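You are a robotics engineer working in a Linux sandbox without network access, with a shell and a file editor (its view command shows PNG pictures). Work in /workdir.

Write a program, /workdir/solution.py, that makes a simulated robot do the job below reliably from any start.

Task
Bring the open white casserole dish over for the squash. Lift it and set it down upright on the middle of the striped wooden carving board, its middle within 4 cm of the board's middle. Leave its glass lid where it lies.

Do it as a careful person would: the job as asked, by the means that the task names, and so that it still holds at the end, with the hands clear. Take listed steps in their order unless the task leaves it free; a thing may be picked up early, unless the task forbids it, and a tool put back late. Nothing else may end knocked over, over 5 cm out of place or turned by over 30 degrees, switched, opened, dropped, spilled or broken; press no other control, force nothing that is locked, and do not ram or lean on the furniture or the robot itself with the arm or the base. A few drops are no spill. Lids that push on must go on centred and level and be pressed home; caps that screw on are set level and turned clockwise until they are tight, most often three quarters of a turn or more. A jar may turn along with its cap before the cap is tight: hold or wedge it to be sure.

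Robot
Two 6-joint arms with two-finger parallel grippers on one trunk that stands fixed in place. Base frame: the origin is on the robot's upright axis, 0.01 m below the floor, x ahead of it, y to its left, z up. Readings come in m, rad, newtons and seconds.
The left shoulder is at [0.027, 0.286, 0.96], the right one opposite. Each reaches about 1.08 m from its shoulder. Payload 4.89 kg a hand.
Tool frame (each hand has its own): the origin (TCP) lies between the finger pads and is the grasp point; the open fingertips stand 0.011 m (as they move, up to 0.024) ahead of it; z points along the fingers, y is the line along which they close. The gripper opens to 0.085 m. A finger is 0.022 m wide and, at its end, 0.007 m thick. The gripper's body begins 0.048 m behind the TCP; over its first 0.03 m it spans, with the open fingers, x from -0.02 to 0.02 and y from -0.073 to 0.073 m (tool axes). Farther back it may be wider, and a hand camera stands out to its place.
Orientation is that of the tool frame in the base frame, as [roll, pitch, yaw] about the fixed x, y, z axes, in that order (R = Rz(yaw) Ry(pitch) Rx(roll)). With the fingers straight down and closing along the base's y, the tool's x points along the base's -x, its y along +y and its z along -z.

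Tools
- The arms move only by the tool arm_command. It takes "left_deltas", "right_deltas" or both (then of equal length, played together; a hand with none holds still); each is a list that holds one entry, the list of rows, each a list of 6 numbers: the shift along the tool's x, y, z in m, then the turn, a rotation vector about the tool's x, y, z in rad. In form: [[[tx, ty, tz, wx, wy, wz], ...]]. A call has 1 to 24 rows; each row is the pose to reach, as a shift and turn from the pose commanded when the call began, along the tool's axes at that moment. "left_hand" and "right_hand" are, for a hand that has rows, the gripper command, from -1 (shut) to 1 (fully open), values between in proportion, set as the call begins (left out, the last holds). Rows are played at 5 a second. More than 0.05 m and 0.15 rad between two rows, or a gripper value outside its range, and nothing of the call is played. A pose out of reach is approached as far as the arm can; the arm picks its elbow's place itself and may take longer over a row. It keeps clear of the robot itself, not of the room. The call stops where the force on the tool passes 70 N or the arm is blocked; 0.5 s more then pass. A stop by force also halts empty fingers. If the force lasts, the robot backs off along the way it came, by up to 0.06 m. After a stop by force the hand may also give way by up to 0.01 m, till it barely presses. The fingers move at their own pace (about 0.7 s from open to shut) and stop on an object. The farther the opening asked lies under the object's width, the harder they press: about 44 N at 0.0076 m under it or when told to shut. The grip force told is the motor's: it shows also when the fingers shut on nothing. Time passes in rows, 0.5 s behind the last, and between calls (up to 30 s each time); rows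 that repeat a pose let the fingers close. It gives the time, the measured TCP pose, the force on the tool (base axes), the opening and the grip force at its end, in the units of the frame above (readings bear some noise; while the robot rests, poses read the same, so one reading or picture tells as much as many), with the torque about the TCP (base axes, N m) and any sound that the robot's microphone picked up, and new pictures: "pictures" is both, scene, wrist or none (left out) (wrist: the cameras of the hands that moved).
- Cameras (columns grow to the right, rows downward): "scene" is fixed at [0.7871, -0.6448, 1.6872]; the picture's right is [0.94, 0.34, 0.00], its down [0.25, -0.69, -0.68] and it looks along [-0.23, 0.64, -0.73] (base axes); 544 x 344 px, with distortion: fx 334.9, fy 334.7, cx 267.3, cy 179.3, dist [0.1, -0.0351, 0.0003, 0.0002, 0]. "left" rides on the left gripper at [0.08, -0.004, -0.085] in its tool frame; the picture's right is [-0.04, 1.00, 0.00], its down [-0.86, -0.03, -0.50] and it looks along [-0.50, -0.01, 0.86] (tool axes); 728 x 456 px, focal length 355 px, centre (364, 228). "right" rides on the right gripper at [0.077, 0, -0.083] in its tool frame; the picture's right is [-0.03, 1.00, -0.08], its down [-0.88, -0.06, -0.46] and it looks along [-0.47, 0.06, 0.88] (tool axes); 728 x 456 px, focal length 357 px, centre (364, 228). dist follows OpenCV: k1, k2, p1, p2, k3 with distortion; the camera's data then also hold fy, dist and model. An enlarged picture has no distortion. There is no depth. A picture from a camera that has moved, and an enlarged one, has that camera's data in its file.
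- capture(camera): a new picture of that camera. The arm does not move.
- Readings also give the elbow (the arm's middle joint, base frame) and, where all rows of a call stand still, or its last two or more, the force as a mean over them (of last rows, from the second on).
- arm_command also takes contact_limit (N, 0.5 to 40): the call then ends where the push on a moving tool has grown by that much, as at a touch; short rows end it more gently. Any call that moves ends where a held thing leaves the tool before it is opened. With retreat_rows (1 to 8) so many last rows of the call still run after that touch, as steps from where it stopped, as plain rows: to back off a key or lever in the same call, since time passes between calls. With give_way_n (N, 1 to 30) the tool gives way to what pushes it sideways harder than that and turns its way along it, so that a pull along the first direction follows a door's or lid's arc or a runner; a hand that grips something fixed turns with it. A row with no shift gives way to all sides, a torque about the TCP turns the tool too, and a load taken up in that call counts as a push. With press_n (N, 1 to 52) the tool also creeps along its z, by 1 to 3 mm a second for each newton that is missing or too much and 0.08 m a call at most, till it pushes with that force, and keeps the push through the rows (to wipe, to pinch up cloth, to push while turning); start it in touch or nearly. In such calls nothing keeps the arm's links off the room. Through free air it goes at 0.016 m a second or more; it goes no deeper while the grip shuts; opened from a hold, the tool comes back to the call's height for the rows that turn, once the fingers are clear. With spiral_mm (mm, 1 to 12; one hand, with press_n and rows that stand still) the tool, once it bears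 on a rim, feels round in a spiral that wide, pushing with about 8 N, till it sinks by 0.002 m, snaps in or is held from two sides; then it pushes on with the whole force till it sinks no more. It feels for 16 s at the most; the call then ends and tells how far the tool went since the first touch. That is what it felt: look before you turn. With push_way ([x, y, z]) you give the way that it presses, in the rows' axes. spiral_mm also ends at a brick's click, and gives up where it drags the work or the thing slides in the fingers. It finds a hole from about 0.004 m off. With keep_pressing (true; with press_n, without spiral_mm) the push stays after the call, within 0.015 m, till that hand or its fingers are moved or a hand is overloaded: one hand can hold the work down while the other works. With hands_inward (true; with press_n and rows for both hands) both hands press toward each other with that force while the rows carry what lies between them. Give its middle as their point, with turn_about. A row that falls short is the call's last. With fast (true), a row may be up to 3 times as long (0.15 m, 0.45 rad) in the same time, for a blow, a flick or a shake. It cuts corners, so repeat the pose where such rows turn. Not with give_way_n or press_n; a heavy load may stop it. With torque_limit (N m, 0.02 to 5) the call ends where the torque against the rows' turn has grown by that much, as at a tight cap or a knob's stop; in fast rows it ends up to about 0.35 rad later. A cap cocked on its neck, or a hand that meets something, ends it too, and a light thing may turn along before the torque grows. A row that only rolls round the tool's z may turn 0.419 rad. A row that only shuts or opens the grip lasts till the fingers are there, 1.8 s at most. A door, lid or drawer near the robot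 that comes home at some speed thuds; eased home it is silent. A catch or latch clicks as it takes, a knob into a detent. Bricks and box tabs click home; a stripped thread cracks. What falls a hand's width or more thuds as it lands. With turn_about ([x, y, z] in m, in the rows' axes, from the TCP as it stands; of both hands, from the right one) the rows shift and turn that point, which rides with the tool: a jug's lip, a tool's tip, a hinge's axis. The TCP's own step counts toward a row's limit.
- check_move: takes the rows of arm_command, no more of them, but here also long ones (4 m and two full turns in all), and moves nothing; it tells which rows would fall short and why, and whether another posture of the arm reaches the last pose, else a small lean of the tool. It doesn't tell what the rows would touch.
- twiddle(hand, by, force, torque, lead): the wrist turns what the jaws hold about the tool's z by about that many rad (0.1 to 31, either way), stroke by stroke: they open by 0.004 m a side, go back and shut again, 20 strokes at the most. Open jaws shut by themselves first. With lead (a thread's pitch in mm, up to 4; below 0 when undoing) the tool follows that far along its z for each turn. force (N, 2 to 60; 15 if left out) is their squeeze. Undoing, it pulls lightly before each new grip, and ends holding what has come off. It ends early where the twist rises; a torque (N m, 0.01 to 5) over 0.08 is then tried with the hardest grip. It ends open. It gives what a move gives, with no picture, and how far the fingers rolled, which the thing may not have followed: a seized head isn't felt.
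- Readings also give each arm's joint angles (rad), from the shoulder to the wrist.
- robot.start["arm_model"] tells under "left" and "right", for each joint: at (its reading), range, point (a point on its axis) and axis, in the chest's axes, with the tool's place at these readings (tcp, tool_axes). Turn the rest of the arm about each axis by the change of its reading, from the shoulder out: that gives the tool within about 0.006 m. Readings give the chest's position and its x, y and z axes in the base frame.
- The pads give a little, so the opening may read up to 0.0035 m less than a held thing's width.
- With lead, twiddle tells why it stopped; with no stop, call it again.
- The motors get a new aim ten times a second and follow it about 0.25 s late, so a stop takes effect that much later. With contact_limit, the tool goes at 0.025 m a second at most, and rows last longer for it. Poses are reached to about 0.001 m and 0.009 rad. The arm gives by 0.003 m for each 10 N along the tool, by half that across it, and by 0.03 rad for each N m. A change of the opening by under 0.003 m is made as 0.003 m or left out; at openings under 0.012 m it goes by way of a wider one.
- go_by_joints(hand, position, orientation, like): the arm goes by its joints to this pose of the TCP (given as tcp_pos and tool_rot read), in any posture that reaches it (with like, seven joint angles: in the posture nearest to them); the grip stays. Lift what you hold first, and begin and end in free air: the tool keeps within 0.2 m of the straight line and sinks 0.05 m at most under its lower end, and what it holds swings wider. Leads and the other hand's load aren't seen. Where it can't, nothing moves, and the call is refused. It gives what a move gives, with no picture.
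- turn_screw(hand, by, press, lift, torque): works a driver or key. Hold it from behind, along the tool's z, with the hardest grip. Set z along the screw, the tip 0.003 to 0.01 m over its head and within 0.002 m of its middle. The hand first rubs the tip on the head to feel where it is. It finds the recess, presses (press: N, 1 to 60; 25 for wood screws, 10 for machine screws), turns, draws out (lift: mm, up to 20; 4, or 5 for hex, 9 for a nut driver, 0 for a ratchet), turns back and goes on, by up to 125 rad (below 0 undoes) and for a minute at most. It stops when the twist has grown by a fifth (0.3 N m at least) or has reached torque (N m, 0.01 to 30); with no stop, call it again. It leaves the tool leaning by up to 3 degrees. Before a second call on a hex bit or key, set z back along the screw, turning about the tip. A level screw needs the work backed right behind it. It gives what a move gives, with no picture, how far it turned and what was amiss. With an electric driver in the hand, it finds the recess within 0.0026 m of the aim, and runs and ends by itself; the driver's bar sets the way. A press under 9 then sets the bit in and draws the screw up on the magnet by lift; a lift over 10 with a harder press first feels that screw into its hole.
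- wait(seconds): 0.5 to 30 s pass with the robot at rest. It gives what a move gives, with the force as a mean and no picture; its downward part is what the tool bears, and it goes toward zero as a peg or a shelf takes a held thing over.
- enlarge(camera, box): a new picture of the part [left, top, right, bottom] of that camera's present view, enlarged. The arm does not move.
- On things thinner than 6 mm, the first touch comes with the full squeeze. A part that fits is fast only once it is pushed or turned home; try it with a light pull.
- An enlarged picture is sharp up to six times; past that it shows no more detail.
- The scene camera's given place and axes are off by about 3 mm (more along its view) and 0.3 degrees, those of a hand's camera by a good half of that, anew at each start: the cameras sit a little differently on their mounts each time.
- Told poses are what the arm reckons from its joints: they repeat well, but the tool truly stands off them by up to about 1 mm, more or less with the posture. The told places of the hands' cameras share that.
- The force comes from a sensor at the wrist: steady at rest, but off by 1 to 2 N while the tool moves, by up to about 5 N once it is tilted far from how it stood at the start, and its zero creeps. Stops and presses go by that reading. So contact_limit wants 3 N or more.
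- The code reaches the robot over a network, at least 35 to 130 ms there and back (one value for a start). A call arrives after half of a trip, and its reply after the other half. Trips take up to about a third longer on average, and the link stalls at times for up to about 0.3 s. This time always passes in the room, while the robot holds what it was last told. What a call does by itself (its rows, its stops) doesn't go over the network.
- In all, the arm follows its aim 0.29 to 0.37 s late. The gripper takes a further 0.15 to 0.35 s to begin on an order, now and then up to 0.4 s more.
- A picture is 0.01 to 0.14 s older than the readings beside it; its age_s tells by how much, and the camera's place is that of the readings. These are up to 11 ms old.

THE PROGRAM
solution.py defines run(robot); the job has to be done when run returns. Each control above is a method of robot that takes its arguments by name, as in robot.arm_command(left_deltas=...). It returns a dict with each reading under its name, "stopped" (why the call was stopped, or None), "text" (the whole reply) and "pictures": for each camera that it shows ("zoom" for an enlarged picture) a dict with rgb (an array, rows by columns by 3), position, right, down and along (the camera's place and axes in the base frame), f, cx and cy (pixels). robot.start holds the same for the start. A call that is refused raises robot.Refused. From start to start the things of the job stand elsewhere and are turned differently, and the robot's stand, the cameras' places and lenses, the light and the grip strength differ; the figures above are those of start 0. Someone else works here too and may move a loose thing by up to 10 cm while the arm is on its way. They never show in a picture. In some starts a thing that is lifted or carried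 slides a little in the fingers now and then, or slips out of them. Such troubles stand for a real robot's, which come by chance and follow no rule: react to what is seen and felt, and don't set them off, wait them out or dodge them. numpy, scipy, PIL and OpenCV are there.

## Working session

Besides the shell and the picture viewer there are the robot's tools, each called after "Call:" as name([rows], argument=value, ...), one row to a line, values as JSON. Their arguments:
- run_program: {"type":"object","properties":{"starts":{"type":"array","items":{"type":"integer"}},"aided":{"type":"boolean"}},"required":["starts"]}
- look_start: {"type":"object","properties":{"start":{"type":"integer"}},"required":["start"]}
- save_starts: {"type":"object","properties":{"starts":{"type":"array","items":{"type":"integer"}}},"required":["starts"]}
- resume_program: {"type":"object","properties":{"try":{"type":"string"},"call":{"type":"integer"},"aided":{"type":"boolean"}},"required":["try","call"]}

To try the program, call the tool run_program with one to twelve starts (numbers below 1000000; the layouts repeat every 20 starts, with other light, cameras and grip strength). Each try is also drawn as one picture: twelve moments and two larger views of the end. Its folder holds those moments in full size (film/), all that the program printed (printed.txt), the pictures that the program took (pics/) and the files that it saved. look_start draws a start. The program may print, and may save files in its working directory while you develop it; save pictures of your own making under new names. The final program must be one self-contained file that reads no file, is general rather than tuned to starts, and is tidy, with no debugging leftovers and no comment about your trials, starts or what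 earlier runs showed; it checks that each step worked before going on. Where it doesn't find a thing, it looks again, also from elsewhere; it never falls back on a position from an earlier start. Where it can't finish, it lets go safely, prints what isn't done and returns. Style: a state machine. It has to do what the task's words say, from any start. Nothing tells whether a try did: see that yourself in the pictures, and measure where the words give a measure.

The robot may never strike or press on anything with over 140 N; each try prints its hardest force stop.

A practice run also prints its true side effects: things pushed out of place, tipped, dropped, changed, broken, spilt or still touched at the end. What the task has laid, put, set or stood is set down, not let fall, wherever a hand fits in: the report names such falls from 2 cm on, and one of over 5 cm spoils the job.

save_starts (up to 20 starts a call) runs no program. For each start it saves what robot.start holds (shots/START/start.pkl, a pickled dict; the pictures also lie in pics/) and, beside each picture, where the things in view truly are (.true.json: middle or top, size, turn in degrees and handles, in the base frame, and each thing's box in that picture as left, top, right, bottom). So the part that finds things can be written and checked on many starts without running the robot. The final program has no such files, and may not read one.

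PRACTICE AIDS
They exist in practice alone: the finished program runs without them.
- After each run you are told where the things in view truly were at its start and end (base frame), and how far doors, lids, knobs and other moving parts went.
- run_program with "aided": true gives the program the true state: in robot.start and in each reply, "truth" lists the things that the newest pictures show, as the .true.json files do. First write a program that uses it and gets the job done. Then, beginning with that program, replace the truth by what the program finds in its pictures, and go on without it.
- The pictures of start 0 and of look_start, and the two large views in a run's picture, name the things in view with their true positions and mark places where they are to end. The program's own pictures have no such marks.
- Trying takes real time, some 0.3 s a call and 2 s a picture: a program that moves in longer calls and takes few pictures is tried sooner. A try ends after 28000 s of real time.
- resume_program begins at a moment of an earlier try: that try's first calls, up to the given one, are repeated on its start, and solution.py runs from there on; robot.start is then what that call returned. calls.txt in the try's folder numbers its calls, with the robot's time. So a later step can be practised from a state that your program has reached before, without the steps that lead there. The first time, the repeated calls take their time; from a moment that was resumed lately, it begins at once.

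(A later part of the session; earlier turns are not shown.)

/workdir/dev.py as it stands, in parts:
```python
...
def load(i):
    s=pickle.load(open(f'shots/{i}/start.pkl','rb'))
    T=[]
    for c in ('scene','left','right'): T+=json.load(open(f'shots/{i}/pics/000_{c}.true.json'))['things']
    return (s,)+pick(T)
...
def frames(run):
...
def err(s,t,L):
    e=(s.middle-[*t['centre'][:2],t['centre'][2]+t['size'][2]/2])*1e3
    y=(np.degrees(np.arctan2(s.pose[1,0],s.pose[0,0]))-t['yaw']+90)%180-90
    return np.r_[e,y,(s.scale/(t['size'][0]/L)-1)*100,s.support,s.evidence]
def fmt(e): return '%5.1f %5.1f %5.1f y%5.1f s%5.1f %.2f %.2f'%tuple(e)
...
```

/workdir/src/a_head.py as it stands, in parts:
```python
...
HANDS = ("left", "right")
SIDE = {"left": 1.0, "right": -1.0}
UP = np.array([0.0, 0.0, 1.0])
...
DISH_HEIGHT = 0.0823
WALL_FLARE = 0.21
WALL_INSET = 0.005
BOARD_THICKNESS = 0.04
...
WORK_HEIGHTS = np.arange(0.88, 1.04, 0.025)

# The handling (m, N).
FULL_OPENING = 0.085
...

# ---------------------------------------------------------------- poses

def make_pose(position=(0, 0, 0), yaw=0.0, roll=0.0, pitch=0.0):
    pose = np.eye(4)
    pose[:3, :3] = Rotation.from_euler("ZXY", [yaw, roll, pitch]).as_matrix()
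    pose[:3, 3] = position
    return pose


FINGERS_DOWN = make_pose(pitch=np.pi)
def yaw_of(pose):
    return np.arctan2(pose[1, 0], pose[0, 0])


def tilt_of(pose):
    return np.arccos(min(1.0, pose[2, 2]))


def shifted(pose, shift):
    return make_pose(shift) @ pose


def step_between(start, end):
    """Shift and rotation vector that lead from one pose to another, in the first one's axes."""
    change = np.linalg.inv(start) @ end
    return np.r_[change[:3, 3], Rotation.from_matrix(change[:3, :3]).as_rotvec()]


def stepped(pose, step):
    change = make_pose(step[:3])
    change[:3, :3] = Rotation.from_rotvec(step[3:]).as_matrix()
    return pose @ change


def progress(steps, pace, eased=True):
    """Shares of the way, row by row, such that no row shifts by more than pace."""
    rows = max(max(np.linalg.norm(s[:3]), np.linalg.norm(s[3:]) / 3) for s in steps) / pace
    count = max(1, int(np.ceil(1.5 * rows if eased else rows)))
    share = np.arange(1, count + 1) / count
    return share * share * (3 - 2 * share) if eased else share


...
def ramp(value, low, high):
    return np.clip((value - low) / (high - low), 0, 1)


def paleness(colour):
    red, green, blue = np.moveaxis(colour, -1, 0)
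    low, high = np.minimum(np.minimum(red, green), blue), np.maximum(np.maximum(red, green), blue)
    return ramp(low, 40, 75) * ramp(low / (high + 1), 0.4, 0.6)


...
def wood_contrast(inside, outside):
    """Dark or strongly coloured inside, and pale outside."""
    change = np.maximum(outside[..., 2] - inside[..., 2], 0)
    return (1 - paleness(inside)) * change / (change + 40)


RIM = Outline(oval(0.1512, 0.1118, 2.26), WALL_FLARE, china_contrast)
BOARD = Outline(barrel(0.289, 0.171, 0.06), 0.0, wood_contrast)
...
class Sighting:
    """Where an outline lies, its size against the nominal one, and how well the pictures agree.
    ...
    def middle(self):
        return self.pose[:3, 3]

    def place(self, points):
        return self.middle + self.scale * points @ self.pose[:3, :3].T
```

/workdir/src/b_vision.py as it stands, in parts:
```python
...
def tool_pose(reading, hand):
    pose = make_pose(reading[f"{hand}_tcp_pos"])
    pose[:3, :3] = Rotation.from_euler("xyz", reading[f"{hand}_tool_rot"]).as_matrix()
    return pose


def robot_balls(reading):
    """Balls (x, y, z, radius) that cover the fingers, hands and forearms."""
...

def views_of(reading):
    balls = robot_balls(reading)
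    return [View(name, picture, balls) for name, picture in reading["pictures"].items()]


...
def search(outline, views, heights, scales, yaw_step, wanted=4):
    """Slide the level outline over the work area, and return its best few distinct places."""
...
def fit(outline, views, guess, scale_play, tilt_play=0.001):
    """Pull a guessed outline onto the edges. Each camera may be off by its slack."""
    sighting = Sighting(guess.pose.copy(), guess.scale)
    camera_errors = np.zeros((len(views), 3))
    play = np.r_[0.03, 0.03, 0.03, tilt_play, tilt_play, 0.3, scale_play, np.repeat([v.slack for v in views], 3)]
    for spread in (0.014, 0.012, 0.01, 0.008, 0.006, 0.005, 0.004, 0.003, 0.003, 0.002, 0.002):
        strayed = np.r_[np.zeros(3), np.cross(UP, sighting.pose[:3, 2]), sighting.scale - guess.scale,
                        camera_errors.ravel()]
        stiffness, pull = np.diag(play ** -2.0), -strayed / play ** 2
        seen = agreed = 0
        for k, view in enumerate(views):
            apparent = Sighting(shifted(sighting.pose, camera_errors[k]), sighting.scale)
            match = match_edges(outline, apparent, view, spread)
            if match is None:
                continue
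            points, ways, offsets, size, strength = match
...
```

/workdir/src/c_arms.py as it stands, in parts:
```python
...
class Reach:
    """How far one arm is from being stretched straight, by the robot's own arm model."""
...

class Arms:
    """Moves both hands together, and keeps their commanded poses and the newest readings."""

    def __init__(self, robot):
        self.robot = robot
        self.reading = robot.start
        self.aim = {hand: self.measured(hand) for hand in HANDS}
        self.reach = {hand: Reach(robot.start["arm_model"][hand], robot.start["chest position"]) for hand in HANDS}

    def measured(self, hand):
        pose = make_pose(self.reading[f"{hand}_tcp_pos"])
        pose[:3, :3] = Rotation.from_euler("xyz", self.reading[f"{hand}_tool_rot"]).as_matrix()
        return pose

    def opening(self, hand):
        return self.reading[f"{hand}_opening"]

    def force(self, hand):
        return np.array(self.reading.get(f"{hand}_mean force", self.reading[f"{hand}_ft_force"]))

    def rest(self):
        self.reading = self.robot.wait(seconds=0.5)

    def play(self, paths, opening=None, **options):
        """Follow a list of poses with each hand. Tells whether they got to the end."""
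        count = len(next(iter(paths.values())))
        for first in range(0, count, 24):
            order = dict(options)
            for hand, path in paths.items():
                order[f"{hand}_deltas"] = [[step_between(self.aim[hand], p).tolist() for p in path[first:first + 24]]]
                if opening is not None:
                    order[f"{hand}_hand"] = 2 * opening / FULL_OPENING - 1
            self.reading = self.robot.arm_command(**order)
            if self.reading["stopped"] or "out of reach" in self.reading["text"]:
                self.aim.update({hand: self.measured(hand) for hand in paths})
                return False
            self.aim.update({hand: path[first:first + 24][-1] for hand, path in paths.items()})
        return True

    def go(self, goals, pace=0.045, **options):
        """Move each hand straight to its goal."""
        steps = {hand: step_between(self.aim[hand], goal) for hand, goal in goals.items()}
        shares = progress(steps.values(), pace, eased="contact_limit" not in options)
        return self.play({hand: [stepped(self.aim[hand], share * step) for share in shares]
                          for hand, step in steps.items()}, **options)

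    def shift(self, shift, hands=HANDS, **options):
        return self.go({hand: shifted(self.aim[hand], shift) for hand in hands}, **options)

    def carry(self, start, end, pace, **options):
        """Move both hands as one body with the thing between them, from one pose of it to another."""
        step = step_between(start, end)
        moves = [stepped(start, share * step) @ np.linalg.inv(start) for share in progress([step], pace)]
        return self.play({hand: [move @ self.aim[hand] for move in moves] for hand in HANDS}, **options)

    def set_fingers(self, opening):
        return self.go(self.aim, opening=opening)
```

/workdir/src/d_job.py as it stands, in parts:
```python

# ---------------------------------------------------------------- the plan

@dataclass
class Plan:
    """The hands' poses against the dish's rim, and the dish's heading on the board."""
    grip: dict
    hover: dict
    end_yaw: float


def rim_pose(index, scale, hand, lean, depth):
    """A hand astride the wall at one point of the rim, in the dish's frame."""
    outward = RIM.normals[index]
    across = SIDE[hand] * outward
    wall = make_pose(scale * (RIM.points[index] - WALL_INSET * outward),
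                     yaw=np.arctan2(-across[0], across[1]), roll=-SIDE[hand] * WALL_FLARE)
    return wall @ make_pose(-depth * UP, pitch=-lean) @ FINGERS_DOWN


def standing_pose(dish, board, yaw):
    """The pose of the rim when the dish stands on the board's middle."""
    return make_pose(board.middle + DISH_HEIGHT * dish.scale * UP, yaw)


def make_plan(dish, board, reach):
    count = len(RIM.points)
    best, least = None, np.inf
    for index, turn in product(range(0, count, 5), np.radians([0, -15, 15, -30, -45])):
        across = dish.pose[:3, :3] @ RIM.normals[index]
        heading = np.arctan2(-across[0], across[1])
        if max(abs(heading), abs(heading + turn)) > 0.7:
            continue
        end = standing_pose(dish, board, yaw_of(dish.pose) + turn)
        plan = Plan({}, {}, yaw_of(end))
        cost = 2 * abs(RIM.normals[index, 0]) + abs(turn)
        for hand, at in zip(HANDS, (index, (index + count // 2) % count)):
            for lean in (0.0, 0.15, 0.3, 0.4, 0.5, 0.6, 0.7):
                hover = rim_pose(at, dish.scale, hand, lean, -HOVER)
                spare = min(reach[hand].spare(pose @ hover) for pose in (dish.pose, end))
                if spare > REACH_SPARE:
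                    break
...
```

View /workdir/pics/a.png

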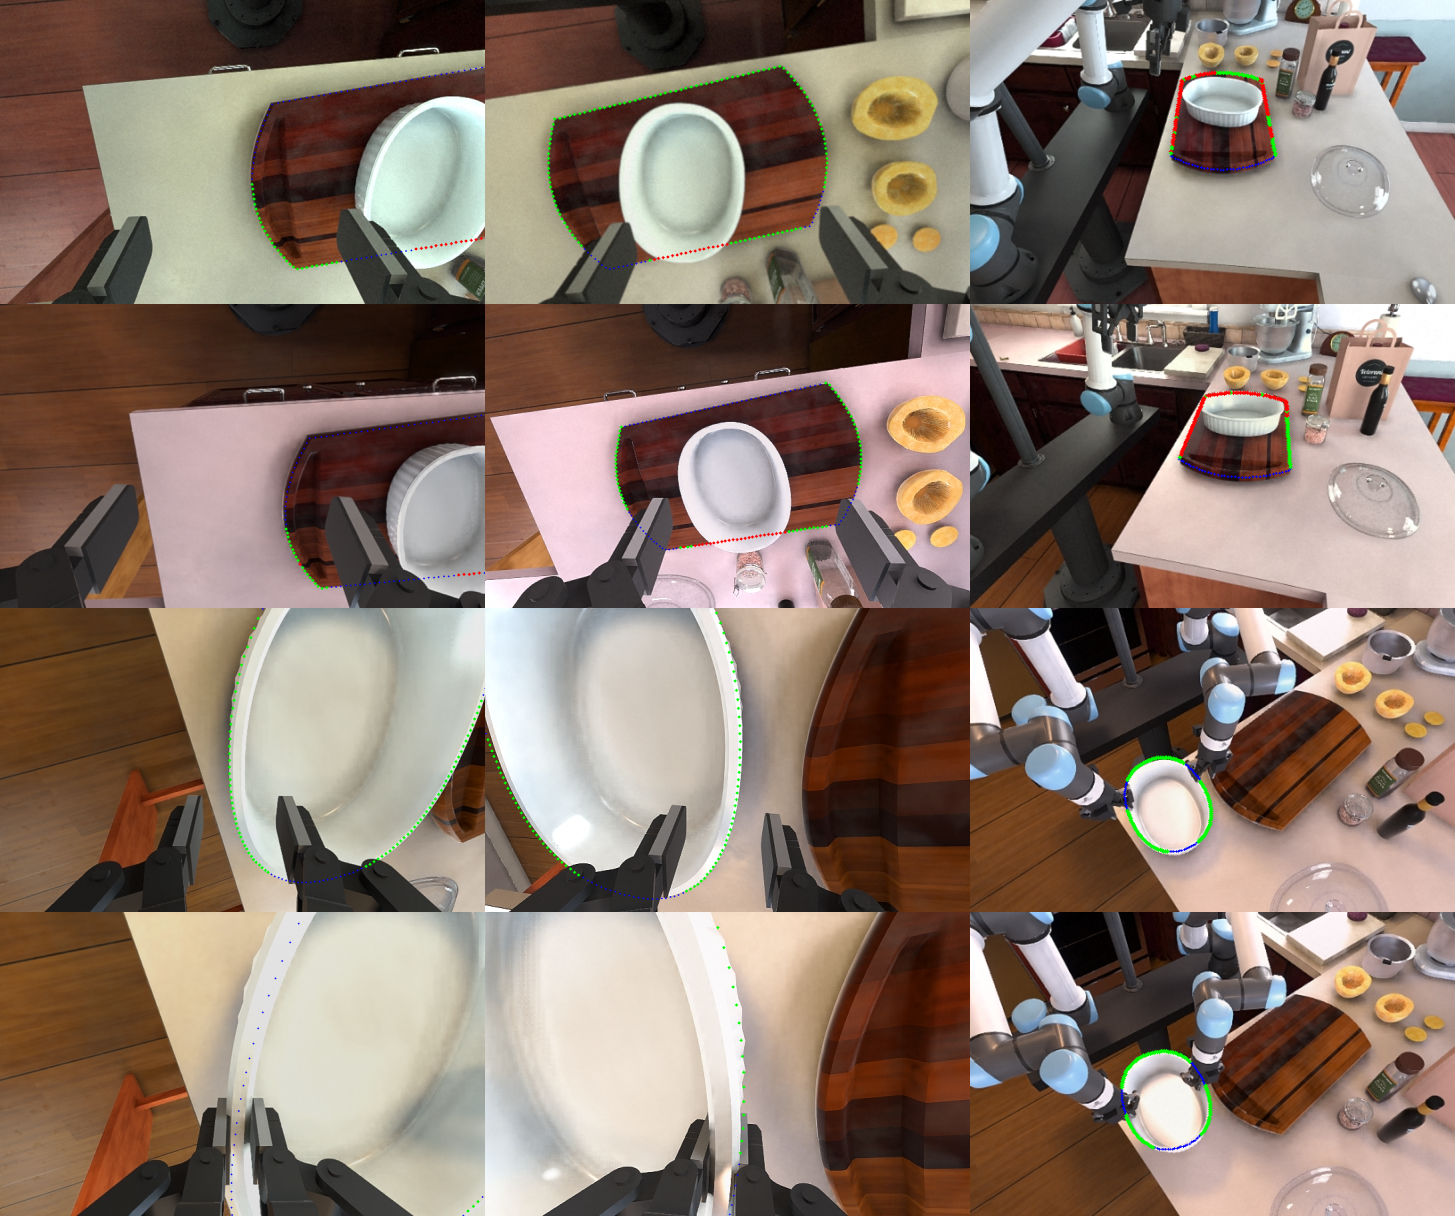

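```bash
cd /workdir; python3 - <<'EOF'
import re
def sub(f,a,b):
    s=open(f).read(); assert s.count(a)==1,(f,a,s.count(a)); open(f,'w').write(s.replace(a,b))
A,B,C,D=('src/'+n for n in ('a_head.py','b_vision.py','c_arms.py','d_job.py'))
sub(A,'''    """Dark or strongly coloured inside, and pale outside."""
    change = np.maximum(outside[..., 2] - inside[..., 2], 0)
    return (1 - paleness(inside)) * change / (change + 40)''','''    """Far less blue inside than outside."""
    change = np.maximum(outside[..., 2] - inside[..., 2], 0)
    return ramp(change / (inside[..., 2] + 1), 0.15, 0.5) * change / (change + 30)''')
s=open(A).read()
a,b=s.index("# The handling"),s.index("# ------")
s=s[:a]+'''# Places to look from: the left hand's position, the right hand's, and how far both tip back.
LOOKOUTS = (
    ((0.50, 0.24, 1.37), (0.52, -0.20, 1.36), 0.18),
    ((0.50, 0.30, 1.37), (0.48, -0.08, 1.34), 0.18),
    ((0.46, 0.08, 1.35), (0.50, -0.33, 1.38), 0.20),
    ((0.62, 0.20, 1.29), (0.62, -0.15, 1.28), 0.05),
    ((0.40, 0.35, 1.42), (0.40, -0.10, 1.42), 0.10),
)

# The handling (m, N).
FULL_OPENING = 0.085
RIM_OPENING = 0.04
RIM_THICKNESS = (0.004, 0.022)
GRIP_DEPTH = 0.012
HOVER = 0.075
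CLEARANCE = 0.035
REACH_SPARE = 0.02
GOOD_ENOUGH = 0.02
TOUCH = 6.0
LEAST_WEIGHT = 4.0
UNLOADED = 1.5
MOST_APPROACHES = 10


'''+s[b:]
s=s.replace("WALL_INSET = 0.005","WALL_INSET = 0.006")
open(A,'w').write(s)
sub(B,"""np.r_[np.zeros(3), np.cross(UP, sighting.pose[:3, 2]), sighting.scale - guess.scale,
                        camera_errors.ravel()]""","""np.r_[np.zeros(3), np.cross(guess.pose[:3, 2], sighting.pose[:3, 2]),
                        sighting.scale - guess.scale, camera_errors.ravel()]""")
sub(B,'''def views_of(reading):
    balls = robot_balls(reading)
''','''def views_of(reading, dish=None):
    """The pictures of a reply, knowing what the robot, and the dish if given, hide in them."""
    balls = robot_balls(reading)
    if dish:
        wall = dish.place(0.75 * RIM.points[::8] - 0.03 * UP)
        balls = np.vstack([balls, np.c_[wall, np.full(len(wall), 0.048)]])
''')
open(B,'a').write('''
def best_of(sightings):
    return max(sightings, key=lambda sighting: sighting.evidence * sighting.support, default=None)


def is_sure(sighting, support, evidence):
    return sighting is not None and sighting.support >= support and sighting.evidence >= evidence


def foot_height(dish, board):
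    """How far the middle of the dish's foot is above the board's top."""
    return dish.place(-DISH_HEIGHT * UP)[2] - board.middle[2]


def find_dish(views, board):
    """The dish on the worktop, on the board, or leaning between them. The flat lid lies too low to pass."""
    def pick(guesses, tilt_play):
        fits = (fit(RIM, views, guess, 0.05, tilt_play) for guess in guesses)
        return best_of(dish for dish in fits
                       if abs(dish.scale - 1) < 0.2 and -BOARD_THICKNESS - 0.025 < foot_height(dish, board) < 0.03)

    heights = board.middle[2] + DISH_HEIGHT - BOARD_THICKNESS * np.array([0, 0.5, 1])
    guesses = search(RIM, views, heights, np.arange(0.88, 1.1, 0.05), np.radians(10))
    level = pick(guesses, 0.001)
    if is_sure(level, 0.93, 0.9):
        return level
    tips = [make_pose(roll=0.2 * np.cos(way), pitch=0.2 * np.sin(way)) for way in np.arange(6) * np.pi / 3]
    leaning = pick((Sighting(guess.pose @ tip, guess.scale) for guess, tip in product(guesses, tips)), 0.3)
    dish = best_of(filter(None, (level, leaning)))
    return dish if is_sure(dish, 0.78, 0.8) else None


def find_both(reading):
    """The dish and the board, or None unless both are seen well."""
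    views = views_of(reading)
    board = best_of(fit(BOARD, views, guess, 0.02) for guess in search(BOARD, views, WORK_HEIGHTS, [1], np.radians(4)))
    dish = find_dish(views, board)
    board = fit(BOARD, views_of(reading, dish), board, 0.02)
    return (dish, board) if dish and is_sure(board, 0.55, 0.6) else None

''')
s=open(C).read()
s=s[:s.index("class Arms")]+'''class Arms:
    """Moves both hands together, and keeps their commanded poses and the newest readings."""

    def __init__(self, robot):
        self.robot = robot
        self.reading = robot.start
        self.aim = {hand: tool_pose(robot.start, hand) for hand in HANDS}
        self.reach = {hand: Reach(robot.start["arm_model"][hand], robot.start["chest position"]) for hand in HANDS}
        self.zero = dict.fromkeys(HANDS, 0.0)

    def opening(self, hand):
        return self.reading[f"{hand}_opening"]

    def holding(self):
        """The hands whose fingers are shut on something as thick as the rim."""
        return [hand for hand in HANDS if RIM_THICKNESS[0] < self.opening(hand) < RIM_THICKNESS[1]]

    def weigh(self):
        """What each hand bears (N), read at rest."""
        self.reading = self.robot.wait(seconds=0.5)
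        return {hand: self.zero[hand] - self.reading.get(f"{hand}_mean force", self.reading[f"{hand}_ft_force"])[2]
                for hand in HANDS}

    def tare(self):
        self.zero = {hand: self.zero[hand] - load for hand, load in self.weigh().items()}

    def realign(self):
        """With free hands, correct the commanded poses by the measured ones."""
        for hand in HANDS:
            error = step_between(self.aim[hand], tool_pose(self.reading, hand))
            if np.linalg.norm(error[3:]) < 0.008:
                error[3:] = 0
            self.aim[hand] = stepped(self.aim[hand], error)

    def play(self, paths, opening=None, **options):
        """Follow a list of poses with each hand. Tells whether they got to the end."""
        for first in range(0, max(map(len, paths.values()), default=0), 24):
            parts = {hand: path[first:first + 24] for hand, path in paths.items()}
            order = {f"{hand}_deltas": [[step_between(self.aim[hand], pose).tolist() for pose in part]]
                     for hand, part in parts.items()}
            if opening is not None:
                order.update({f"{hand}_hand": 2 * opening / FULL_OPENING - 1 for hand in parts})
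            self.reading = self.robot.arm_command(**order, **options)
            if self.reading["stopped"] or "out of reach" in self.reading["text"]:
                for hand, part in parts.items():
                    reached = tool_pose(self.reading, hand)[:3, 3]
                    nearest = min([self.aim[hand], *part], key=lambda pose: np.linalg.norm(pose[:3, 3] - reached))
                    self.aim[hand] = shifted(nearest, reached - nearest[:3, 3])
                return False
            self.aim.update({hand: part[-1] for hand, part in parts.items()})
        return True

    def go(self, goals, pace=0.045, **options):
        """Move each hand straight to its goal."""
        steps = {hand: step_between(self.aim[hand], goal) for hand, goal in goals.items()}
        shares = progress(steps.values(), pace, eased="contact_limit" not in options)
        return self.play({hand: [stepped(self.aim[hand], share * step) for share in shares]
                          for hand, step in steps.items()}, **options)

    def lower(self, hands, distance, **options):
        return self.go({hand: shifted(self.aim[hand], -distance * UP) for hand in hands}, **options)

    def carry(self, start, end, pace):
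        """Move both hands as one body with the thing between them, from one pose of it to another."""
        step = step_between(start, end)
        moves = [stepped(start, share * step) @ np.linalg.inv(start) for share in progress([step], pace)]
        return self.play({hand: [move @ self.aim[hand] for move in moves] for hand in HANDS})

    def set_fingers(self, opening):
        return self.go(self.aim, opening=opening)

'''
open(C,'w').write(s)
sub(A,"for s in steps) / pace","for s in steps), default=0) / pace")
sub(A,"rows = max(max(","rows = max((max(")
open(D,'w').write('''
# ---------------------------------------------------------------- the plan

@dataclass
class Hold:
    """One hand's poses over the rim and astride it, in the dish's frame."""
    hover: np.ndarray
    grip: np.ndarray


def rim_pose(index, scale, hand, lean, depth):
    """A hand in the plane of the wall at one point of the rim, in the dish's frame."""
    outward = RIM.normals[index]
    across = SIDE[hand] * outward
    wall = make_pose(scale * (RIM.points[index] - WALL_INSET * outward),
                     yaw=np.arctan2(-across[0], across[1]), roll=-SIDE[hand] * WALL_FLARE)
    return wall @ make_pose(-depth * UP, pitch=-lean) @ FINGERS_DOWN


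def route(dish, board):
    """Level poses of the rim: above where it stands, above the board's end, above the board's middle.

    Coming in along the board keeps the dish away from what stands beside it.
    """
    length = board.pose[:3, 0]
    distance = (dish.middle - board.middle) @ length
    half_length = board.scale * BOARD.points[:, 0].max()
    entry = [board.middle + np.sign(distance) * half_length * length] if abs(distance) > half_length + 0.05 else []
    height = board.middle[2] + CLEARANCE + DISH_HEIGHT * dish.scale
    return [make_pose((x, y, height), yaw_of(dish.pose)) for x, y, _ in (dish.middle, *entry, board.middle)]


def choose_holds(dish, board, reach):
    """Opposite points of the rim that the arms reach all the way: near its flat sides, with little lean."""
    ends = (dish.pose, shifted(route(dish, board)[-1], -CLEARANCE * UP))
    count = len(RIM.points)
    best, least = None, np.inf
    for index in range(0, count, 4):
        across = dish.pose[:3, :3] @ RIM.normals[index]
        if across[1] < np.cos(0.6):
            continue
        holds, cost = {}, 2 * abs(RIM.normals[index, 0])
        for hand, at in zip(HANDS, (index, index - count // 2)):
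            for lean in np.linspace(0, 0.7, 8):
                hover = rim_pose(at, dish.scale, hand, lean, -HOVER)
                spare = min(reach[hand].spare(pose @ hover) for pose in ends)
                if spare > REACH_SPARE:
                    break
            holds[hand] = Hold(hover, rim_pose(at, dish.scale, hand, lean, GRIP_DEPTH))
            cost += 2 * lean ** 2 + 100 * max(0.0, REACH_SPARE - spare) if spare > 0 else np.inf
        if cost < least:
            best, least = holds, cost
    return best


# ---------------------------------------------------------------- the job

class State(Enum):
    LOOK = auto()
    APPROACH = auto()
    STRADDLE = auto()
    GRIP = auto()
    LIFT = auto()
    CARRY = auto()
    SET_DOWN = auto()
    RELEASE = auto()
    WITHDRAW = auto()
    DONE = auto()
    GIVEN_UP = auto()


class Job:
    """Each state is a method that does one step, checks it and names the next state.

    Whatever goes wrong, the dish is set down, the hands come clear and the robot looks afresh.
    """

    def __init__(self, robot):
        self.robot = robot
        self.arms = Arms(robot)
        self.dish = self.board = self.holds = None
        self.first_lookout = 0
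        self.approaches = 0

    def run(self):
        state, refusals = State.LOOK, 0
        while state not in (State.DONE, State.GIVEN_UP):
            try:
                state = getattr(self, state.name.lower())()
            except self.robot.Refused as refusal:
                print(f"A call was refused: {refusal}")
                refusals += 1
                if refusals > 3:
                    state = self.give_up("the robot refuses its moves")
                else:
                    state = State.LOOK if state in (State.LOOK, State.APPROACH) else State.SET_DOWN

    @staticmethod
    def give_up(reason):
        print(f"Not done: the dish isn't known to stand on the middle of the board, since {reason}.")
        return State.GIVEN_UP

    @staticmethod
    def setback(finding, state):
        print(finding)
        return state

    def look(self):
        for left, right, tip in LOOKOUTS[self.first_lookout:] + LOOKOUTS[:self.first_lookout]:
            goals = {hand: make_pose(place, pitch=tip) @ FINGERS_DOWN for hand, place in zip(HANDS, (left, right))}
            self.arms.go(goals, opening=FULL_OPENING, pictures="both")
            self.arms.realign()
            found = find_both(self.arms.reading)
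            if found:
                break
            print("The dish and the board aren't both clear from here.")
        else:
            return self.give_up("the dish or the board can't be found")
        self.dish, self.board = found
        off_middle = np.linalg.norm((self.dish.middle - self.board.middle)[:2])
        standing = tilt_of(self.dish.pose) < 0.08 and abs(foot_height(self.dish, self.board)) < 0.02
        if standing and off_middle < GOOD_ENOUGH:
            print(f"Done: the dish stands upright, {100 * off_middle:.1f} cm from the middle of the board.")
            return State.DONE
        return State.APPROACH

    def approach(self):
        self.approaches += 1
        if self.approaches > MOST_APPROACHES:
            return self.give_up("every try at moving it went wrong")
        self.holds = choose_holds(self.dish, self.board, self.arms.reach)
        if not self.holds:
            return self.give_up("the hands can't both reach its rim")
        arrived = self.arms.go({hand: self.dish.pose @ hold.hover for hand, hold in self.holds.items()},
                               opening=RIM_OPENING, pictures="both")
        self.arms.realign()
        if not arrived:
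            return self.setback("The hands didn't get over the rim.", State.LOOK)
        seen = fit(RIM, views_of(self.arms.reading), self.dish, 0.01)
        if not is_sure(seen, 0.65, 0.5):
            return self.setback("The dish isn't where it was.", State.LOOK)
        moved = np.linalg.norm(seen.middle - self.dish.middle)
        self.dish = seen
        return State.STRADDLE if moved < 0.01 else State.APPROACH

    def straddle(self):
        goals = {hand: self.dish.pose @ hold.grip for hand, hold in self.holds.items()}
        arrived = self.arms.go(goals, pace=0.005, contact_limit=TOUCH, pictures="both")
        if max(self.arms.aim[hand][2, 3] - goals[hand][2, 3] for hand in HANDS) > GRIP_DEPTH + 0.004:
            return self.setback("The fingers met something on the way down.", State.WITHDRAW)
        seen = fit(RIM, views_of(self.arms.reading), self.dish, 0.002)
        if not is_sure(seen, 0.55, 0.1) or np.linalg.norm(seen.middle - self.dish.middle) > 0.02:
            return self.setback("The rim isn't between the fingers as planned.", State.WITHDRAW)
        if not arrived:
            self.arms.lower(HANDS, -0.002)
        return State.GRIP

    def grip(self):
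        self.arms.tare()
        self.arms.set_fingers(0.0)
        self.arms.weigh()
        if len(self.arms.holding()) < 2:
            return self.setback("The fingers didn't shut on the rim.", State.RELEASE)
        return State.LIFT

    def is_borne(self):
        return sum(self.arms.weigh().values()) > LEAST_WEIGHT and len(self.arms.holding()) == 2

    def lift(self):
        if self.arms.carry(self.dish.pose, route(self.dish, self.board)[0], pace=0.012) and self.is_borne():
            return State.CARRY
        return self.setback("The dish didn't come up in both hands.", State.SET_DOWN)

    def carry(self):
        poses = route(self.dish, self.board)
        for start, end in zip(poses, poses[1:]):
            if not (self.arms.carry(start, end, pace=0.025) and self.is_borne()):
                return self.setback("The dish slipped or was held up on the way.", State.SET_DOWN)
        self.first_lookout = 1
        return State.SET_DOWN

    def set_down(self):
        """Go down to a touch, then ease each hand on until what lies below has taken its load."""
        arms = self.arms
        self.draw_back([hand for hand in HANDS if arms.opening(hand) < RIM_THICKNESS[0]])
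        lowest = self.board.middle[2] - BOARD_THICKNESS + DISH_HEIGHT * self.dish.scale - GRIP_DEPTH - 0.015
        for step in range(40):
            bearing = [hand for hand, load in arms.weigh().items()
                       if load > UNLOADED and arms.opening(hand) > RIM_THICKNESS[0] and arms.aim[hand][2, 3] > lowest]
            if not bearing:
                break
            if step % 10:
                arms.lower(bearing, 0.0015)
            else:
                hands = {*bearing, *arms.holding()}
                room = min(arms.aim[hand][2, 3] for hand in hands) - lowest
                arms.lower(hands, max(room, 0.0), pace=0.003, contact_limit=TOUCH - 1)
        return State.RELEASE

    def release(self):
        for _ in range(3):
            self.arms.set_fingers(RIM_OPENING)
            if all(self.arms.opening(hand) > RIM_OPENING - 0.008 for hand in HANDS):
                return State.WITHDRAW
        return self.setback("The fingers didn't open all the way.", State.WITHDRAW)

    def draw_back(self, hands):
        """Slide these hands up along the wall, off the rim."""
        return self.arms.go({hand: self.arms.aim[hand] @ np.linalg.inv(self.holds[hand].grip) @ self.holds[hand].hover
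                             for hand in hands}, pace=0.015)

    def withdraw(self):
        clear = self.board.middle[2] + DISH_HEIGHT * self.dish.scale + HOVER
        if not self.draw_back([hand for hand in HANDS if self.arms.aim[hand][2, 3] < clear]):
            print("The hands stopped short on the way up.")
        return State.LOOK


def run(robot):
    Job(robot).run()
''')
EOF
cat > log_tail.py <<'EOF'

import pickle, builtins
_f=open('log.txt','w')
def _log(*a): builtins.print(*a,file=_f,flush=True)
def print(*a): _log('>>',*a); builtins.print(*a)
class Log:
    def __init__(s,robot): s.r=robot; s.start=robot.start; s.Refused=robot.Refused; s.n=0; s.truth={}; s.state='start'; s.note(robot.start,'start')
    def note(s,l,name):
        fresh=''
        for t in l.get('truth') or []:
            if t['name'] in('casserole dish','carving board') and 'centre' in t:
                if t['name'][2]=='s' or s.truth.get(t['name'],{}).get('centre')!=t['centre']: fresh+=f" {t['name'][:3]}{t['centre']} y{t['yaw']:.0f} t{t['tilt']}"
                s.truth[t['name']]=t
        if 'left_tcp_pos' in l:
            _log(s.n,s.state,name,l['clock'],*[f"{h[0]}{np.round(l[h+'_tcp_pos'],3).tolist()} F{l[h+'_ft_force']} T{l[h+'_wrist_torque']} o{l[h+'_opening']}".replace(', ',',') for h in HANDS],fresh.replace(', ',','),(l['stopped'] or '')[:90], 'OUT OF REACH' if 'out of reach' in l['text'] else '')
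        d={k:v for k,v in l.items() if k!='pictures'}; d['known']=dict(s.truth); d['state']=s.state; d['call']=name
        with open('all.pkl','ab') as f: pickle.dump(d,f)
        if l.get('pictures'):
            d['pictures']={c:{k:v for k,v in p.items() if k!='rgb'} for c,p in l['pictures'].items()}
            pickle.dump(d,open(f'r{s.n:03d}.pkl','wb'))
    def __getattr__(s,k):
        def f(**kw):
            l=getattr(s.r,k)(**kw); s.n+=1; s.note(l,k[:4]); return l
        return f
def _wrap(name):
    g=getattr(Job,name)
    def f(self):
        self.robot.state=name; return g(self)
    setattr(Job,name,f)
for _s in list(State)[:-2]: _wrap(_s.name.lower())
def run(robot):
    Job(Log(robot)).run()
EOF
cat > build.sh <<'EOF'
#!/bin/sh
cd /workdir; cat src/a_head.py src/b_vision.py src/c_arms.py src/d_job.py > lib.py; cat lib.py "$@" > solution.py
EOF
chmod +x build.sh; ./build.sh log_tail.py
cat > t.py <<'EOF'
from dev import *
import lib as S, time
E=[]
for i in range(2,14):
  F=frames(f'runs/004_start{i}')
  for r in (F[1],F[-1]):
    d,b=r['known']['casserole dish'],r['known']['carving board']
    dd,bb=S.find_both(r); E.append(np.r_[err(dd,d,.3),err(bb,b,.588)])
    assert S.choose_holds(dd,bb,{h:S.Reach(F[0]['arm_model'][h],F[0]['chest position']) for h in S.HANDS})
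E=np.array(E)
for f in (np.min,np.mean,np.max): print(fmt(f(E,0)[:7]),'|',fmt(f(E,0)[7:]))
EOF
python3 t.py
```

```text
 -3.5  -3.5  -7.0 y -0.8 s -0.5 0.97 1.49 |  -3.0  -3.3  -7.9 y -0.7 s -0.8 0.80 0.97
 -0.8  -0.4  -1.7 y -0.0 s  0.3 0.99 1.72 |  -0.3  -0.6  -3.9 y -0.0 s  0.7 0.94 1.27
  0.4   2.0   3.3 y  0.5 s  1.0 1.00 2.10 |   2.2   2.1   3.2 y  0.4 s  1.4 1.00 1.83
```

Call:
run_program(starts=[3,11,14,18,19,20], aided=true)

```text
start 3: the program ran to its end; ended at 60 s after 28 calls; force stops 0; side effects: none; picture: runs/005_start3/film.png
truly, at the start (base frame, m): casserole dish middle [0.575, -0.139, 0.965], turned -6.0 degrees; carving board top [0.574, 0.301, 0.963], turned 98.0 degrees; carving board middle [0.575, 0.291, 0.943], turned 98.0 degrees; pepper jar cap middle [0.881, 0.451, 1.112], turned 59.0 degrees; salt jar clasp middle [0.81, 0.259, 1.009], turned to 0.0 degrees (shut 0.0, open 100.0); salt jar lid middle [0.827, 0.299, 1.004], turned to -0.0 degrees (shut 0.0, open 125.0); salt jar middle [0.827, 0.299, 0.96], turned -22.0 degrees; squash half middle [0.475, 0.701, 0.961], turned 95.0 degrees; pepper jar middle [0.881, 0.451, 1.022], turned 59.0 degrees; oil bottle cap middle [0.959, 0.368, 1.16], turned 73.0 degrees; squash half middle [0.624, 0.729, 0.957], turned 66.0 degrees
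truly, at the end (base frame, m): casserole dish middle [0.579, 0.29, 1.005], turned -6.0 degrees; carving board top [0.574, 0.301, 0.963], turned 98.0 degrees; carving board middle [0.575, 0.291, 0.943], turned 98.0 degrees
truly, parts that move: salt jar clasp turns from 0 (shut) to 100 (open) degrees: 0 at the start, 0 to 0 on the way, 0 at the end; salt jar lid turns from 0 (shut) to 125 (open) degrees: -0 at the start, -0 to -0 on the way, -0 at the end
The fingers met something on the way down.
Done: the dish stands upright, 0.3 cm from the middle of the board.

start 11: the program ran to its end; ended at 59 s after 34 calls; force stops 0; side effects: none; picture: runs/005_start11/film.png
truly, at the start (base frame, m): casserole dish middle [0.625, -0.221, 0.952], turned -10.0 degrees; carving board top [0.675, 0.24, 0.95], turned 97.0 degrees; carving board middle [0.676, 0.23, 0.93], turned 97.0 degrees; pan cupboard first drawer middle [0.671, 0.358, 0.751], slid to 0.0 (shut 0.0, open 0.38)
truly, at the end (base frame, m): casserole dish middle [0.678, 0.236, 0.992], turned -12.0 degrees; carving board top [0.675, 0.24, 0.95], turned 97.0 degrees
truly, parts that move: pan cupboard first drawer slides from 0 (shut) to 380 (open) mm: 0 at the start, 0 to 0 on the way, 0 at the end; salt jar clasp turns from 0 (shut) to 100 (open) degrees: 0 at the start, 0 to 0 on the way, 0 at the end; salt jar lid turns from 0 (shut) to 125 (open) degrees: -0 at the start, -0 to -0 on the way, -0 at the end
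Done: the dish stands upright, 0.6 cm from the middle of the board.

start 14: the program ran to its end; ended at 43 s after 18 calls; force stops 0; side effects: none; picture: runs/005_start14/film.png
truly, at the start (base frame, m): casserole dish middle [0.641, -0.214, 0.955], turned -166.0 degrees; carving board top [0.585, 0.259, 0.957], turned 100.0 degrees; carving board middle [0.586, 0.249, 0.937], turned 100.0 degrees; salt jar lid middle [0.873, 0.273, 0.997], turned to -0.0 degrees (shut 0.0, open 125.0); pepper jar cap middle [0.836, 0.465, 1.105], turned 42.0 degrees; salt jar middle [0.873, 0.273, 0.954], turned 71.0 degrees; salt jar clasp middle [0.914, 0.259, 1.003], turned to 0.0 degrees (shut 0.0, open 100.0); pepper jar middle [0.836, 0.465, 1.015], turned 42.0 degrees
truly, at the end (base frame, m): casserole dish middle [0.588, 0.25, 0.995], turned -166.0 degrees; carving board top [0.585, 0.259, 0.957], turned 100.0 degrees; carving board middle [0.586, 0.249, 0.937], turned 100.0 degrees
truly, parts that move: salt jar lid turns from 0 (shut) to 125 (open) degrees: -0 at the start, -0 to -0 on the way, -0 at the end; salt jar clasp turns from 0 (shut) to 100 (open) degrees: 0 at the start, 0 to 0 on the way, 0 at the end
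Done: the dish stands upright, 0.2 cm from the middle of the board.

start 18: the program ran to its end; ended at 58 s after 25 calls; force stops 0; side effects: none; picture: runs/005_start18/film.png
truly, at the start (base frame, m): casserole dish middle [0.652, -0.28, 0.947], turned 1.0 degrees; carving board top [0.664, 0.197, 0.948], turned 92.0 degrees; carving board middle [0.665, 0.187, 0.928], turned 92.0 degrees
truly, at the end (base frame, m): casserole dish middle [0.668, 0.187, 0.987], turned 0.0 degrees; carving board top [0.664, 0.197, 0.948], turned 92.0 degrees
truly, parts that move: salt jar lid turns from 0 (shut) to 125 (open) degrees: -0 at the start, -0 to -0 on the way, -0 at the end
The dish isn't where it was.
Done: the dish stands upright, 0.3 cm from the middle of the board.

start 19: the program ran to its end; ended at 59 s after 22 calls; force stops 0; side effects: none; picture: runs/005_start19/film.png
truly, at the start (base frame, m): casserole dish middle [0.655, -0.24, 0.95], turned -174.0 degrees; carving board top [0.657, 0.241, 0.953], turned 97.0 degrees; carving board middle [0.658, 0.231, 0.933], turned 97.0 degrees; pepper jar middle [0.894, 0.421, 1.012], turned 55.0 degrees
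truly, at the end (base frame, m): casserole dish middle [0.661, 0.229, 0.99], turned -172.0 degrees; carving board top [0.657, 0.241, 0.953], turned 97.0 degrees
The fingers met something on the way down.
Done: the dish stands upright, 0.5 cm from the middle of the board.

start 20: the program ran to its end; ended at 60 s after 26 calls; force stops 0; side effects: none; picture: runs/005_start20/film.png
truly, at the start (base frame, m): casserole dish middle [0.667, -0.23, 0.965], turned 175.0 degrees; carving board top [0.676, 0.222, 0.964], turned 93.0 degrees; carving board middle [0.677, 0.212, 0.944], turned 93.0 degrees; pepper jar cap middle [0.915, 0.309, 1.112], turned -2.0 degrees; pepper jar middle [0.915, 0.309, 1.022], turned -2.0 degrees
truly, at the end (base frame, m): casserole dish middle [0.68, 0.211, 1.005], turned 174.0 degrees; carving board top [0.676, 0.222, 0.964], turned 93.0 degrees
truly, parts that move: salt jar clasp turns from 0 (shut) to 100 (open) degrees: 0 at the start, 0 to 0 on the way, 0 at the end; salt jar lid turns from 0 (shut) to 125 (open) degrees: -0 at the start, -0 to -0 on the way, -0 at the end
The fingers met something on the way down.
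Done: the dish stands upright, 0.2 cm from the middle of the board.
```

```bash
cd /workdir; cat > show.py <<'EOF'
import sys,pickle,numpy as np
def calls(run):
    o=[]
    with open(run+'/all.pkl','rb') as f:
        try:
            while 1: o.append(pickle.load(f))
        except EOFError: return o
def line(n,l):
    t=[t for t in l.get('truth') or [] if t['name']=='casserole dish']
    t=f"{t[0]['centre']} y{t[0]['yaw']:.0f} t{t[0]['tilt']}".replace(', ',',') if t else ''
    return ' '.join([str(n),l['state'][:5],l['call'][0],str(l['clock'])]+['%s z%.3f Fy%.0f Fz%.1f Tx%.1f o%.1f'%(h[0],l[h+'_tcp_pos'][2],*l[h+'_ft_force'][1:],l[h+'_wrist_torque'][0],l[h+'_opening']*1e3) for h in('left','right')]+[t,(l['stopped'] or '')[11:50]])
if __name__=='__main__':
    C=calls(sys.argv[1]); a,b=(map(int,sys.argv[2:4]) if len(sys.argv)>2 else (0,999))
    for n,l in list(enumerate(C))[a:b+1]:
        if len(sys.argv)>4 and l['call']!='wait' and not l['stopped']: continue
        print(line(n,l))
EOF
for i in 18 19 20; do echo $i; python3 show.py runs/005_start$i 1 4; done; echo; python3 show.py runs/005_start14 13 17; echo; python3 show.py runs/005_start11 6 33 w
```

```text
18
1 look a 2.3 l z1.370 Fy0 Fz1.3 Tx-0.0 o85.1 r z1.360 Fy-1 Fz-1.2 Tx0.1 o85.1 [0.652,-0.28,0.947] y1 t0 
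2 appro a 7.7 l z1.054 Fy0 Fz0.3 Tx-0.0 o40.0 r z1.054 Fy0 Fz0.2 Tx-0.1 o40.5 [0.628,-0.283,0.947] y1 t0 
3 appro a 8.9 l z1.059 Fy0 Fz1.2 Tx0.0 o40.0 r z1.059 Fy1 Fz0.1 Tx-0.1 o40.5 [0.572,-0.291,0.947] y1 t0 
4 look a 13.3 l z1.370 Fy1 Fz0.4 Tx-0.1 o85.1 r z1.360 Fy0 Fz-1.0 Tx-0.0 o85.1 [0.572,-0.291,0.947] y1 t0 
19
1 look a 2.4 l z1.370 Fy-0 Fz0.0 Tx0.0 o85.2 r z1.360 Fy1 Fz0.4 Tx-0.1 o85.2 [0.655,-0.24,0.95] y-174 t0 
2 appro a 9.3 l z1.055 Fy0 Fz0.5 Tx-0.0 o39.6 r z1.061 Fy-0 Fz0.5 Tx-0.0 o40.4 [0.655,-0.24,0.95] y-174 t0 
3 strad a 12.3 l z1.014 Fy0 Fz1.6 Tx0.1 o39.6 r z1.018 Fy0 Fz-0.2 Tx-0.0 o40.4 [0.605,-0.225,0.95] y-173 t0 row 11 (left hand): the force on the to
4 withd a 14.9 l z1.099 Fy-1 Fz0.0 Tx0.1 o39.6 r z1.104 Fy0 Fz0.1 Tx-0.1 o40.4 [0.605,-0.225,0.95] y-173 t0 
20
1 look a 1.9 l z1.370 Fy-1 Fz0.0 Tx0.1 o85.2 r z1.359 Fy1 Fz-1.1 Tx-0.1 o85.2 [0.667,-0.23,0.965] y175 t0 
2 appro a 7.2 l z1.074 Fy-0 Fz-0.5 Tx0.1 o40.4 r z1.075 Fy-0 Fz0.8 Tx0.0 o40.0 [0.667,-0.23,0.965] y175 t0 
3 strad a 10.1 l z1.031 Fy-0 Fz-0.9 Tx0.0 o40.4 r z1.033 Fy-1 Fz0.6 Tx0.1 o40.0 [0.603,-0.269,0.965] y174 t0 row 11 (right hand): the force on the t
4 withd a 12.6 l z1.117 Fy-0 Fz-0.7 Tx0.0 o40.4 r z1.117 Fy-1 Fz0.3 Tx0.1 o40.0 [0.603,-0.269,0.965] y174 t0 

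13 set_d w 30.1 l z1.052 Fy-5 Fz-6.9 Tx0.2 o9.2 r z1.051 Fy4 Fz-4.9 Tx0.1 o9.2 [0.588,0.25,1.027] y-166 t1 
14 set_d a 33.5 l z1.020 Fy-4 Fz-4.7 Tx0.3 o9.2 r z1.020 Fy4 Fz0.9 Tx-0.5 o9.2 [0.588,0.25,0.995] y-166 t0 row 14 (right hand): the force on the t
15 set_d w 34.5 l z1.020 Fy-5 Fz-3.7 Tx0.5 o9.2 r z1.020 Fy4 Fz-1.6 Tx-0.0 o9.2 [0.588,0.25,0.995] y-166 t0 
16 relea a 36.9 l z1.020 Fy-0 Fz-0.4 Tx0.1 o39.6 r z1.020 Fy-1 Fz-0.6 Tx0.1 o39.6 [0.588,0.25,0.995] y-166 t0 
17 withd a 39.5 l z1.105 Fy-1 Fz-1.0 Tx0.1 o39.6 r z1.105 Fy-0 Fz-1.0 Tx0.1 o39.6 [0.588,0.25,0.995] y-166 t0 

6 grip w 15.9 l z0.981 Fy-4 Fz0.0 Tx-0.2 o9.5 r z0.980 Fy4 Fz-1.3 Tx-0.0 o10.0 [0.625,-0.221,0.952] y-10 t0 
8 lift w 19.6 l z1.046 Fy4 Fz-13.4 Tx1.2 o9.5 r z1.051 Fy-4 Fz-0.5 Tx0.2 o10.9 [0.623,-0.216,1.011] y-11 t3 
10 carry w 23.8 l z1.048 Fy4 Fz-15.3 Tx1.3 o9.2 r z1.051 Fy-5 Fz1.2 Tx0.6 o10.9 [0.714,-0.052,1.012] y-11 t4 
12 carry w 29.3 l z1.049 Fy4 Fz-14.3 Tx2.1 o9.2 r z1.051 Fy-5 Fz1.0 Tx-0.2 o10.4 [0.679,0.237,1.014] y-12 t3 
13 set_d w 30.4 l z1.049 Fy4 Fz-15.6 Tx2.1 o9.2 r z1.051 Fy-5 Fz1.9 Tx0.0 o10.4 [0.679,0.237,1.014] y-12 t3 
14 set_d a 32.7 l z1.032 Fy3 Fz-11.0 Tx0.2 o9.2 r z1.034 Fy-3 Fz0.0 Tx0.8 o10.4 [0.679,0.237,0.997] y-12 t4 row 8 (right hand): the force on the to
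15 set_d w 33.8 l z1.032 Fy2 Fz-9.2 Tx0.8 o9.2 r z1.034 Fy-3 Fz1.0 Tx-0.1 o10.4 [0.679,0.237,0.997] y-12 t3 
17 set_d w 35.9 l z1.032 Fy2 Fz-10.6 Tx1.0 o9.2 r z1.034 Fy-3 Fz1.7 Tx-0.2 o10.4 [0.679,0.237,0.997] y-12 t3 
19 set_d w 37.9 l z1.030 Fy1 Fz-8.3 Tx0.3 o9.2 r z1.034 Fy-2 Fz0.6 Tx-0.1 o10.4 [0.679,0.237,0.996] y-12 t3 
21 set_d w 40.0 l z1.029 Fy1 Fz-4.7 Tx0.1 o9.2 r z1.034 Fy-0 Fz1.2 Tx-0.3 o10.4 [0.679,0.237,0.996] y-12 t3 
23 set_d w 42.0 l z1.028 Fy2 Fz-6.6 Tx-0.4 o9.2 r z1.034 Fy-2 Fz0.7 Tx0.7 o10.4 [0.678,0.237,0.995] y-12 t2 
25 set_d w 44.1 l z1.027 Fy0 Fz-2.9 Tx-0.2 o9.2 r z1.034 Fy-1 Fz1.4 Tx-0.4 o10.4 [0.678,0.236,0.995] y-12 t2 
27 set_d w 46.2 l z1.026 Fy2 Fz-3.7 Tx-1.3 o9.2 r z1.035 Fy-2 Fz-0.6 Tx1.0 o10.4 [0.678,0.236,0.994] y-12 t2 
29 set_d w 48.3 l z1.025 Fy3 Fz-0.6 Tx-1.2 o9.2 r z1.035 Fy-1 Fz0.9 Tx0.2 o10.4 [0.678,0.236,0.994] y-12 t1 
31 set_d w 50.4 l z1.023 Fy-2 Fz-1.9 Tx-0.2 o9.2 r z1.035 Fy0 Fz2.8 Tx-0.5 o10.4 [0.678,0.236,0.993] y-12 t1 
```

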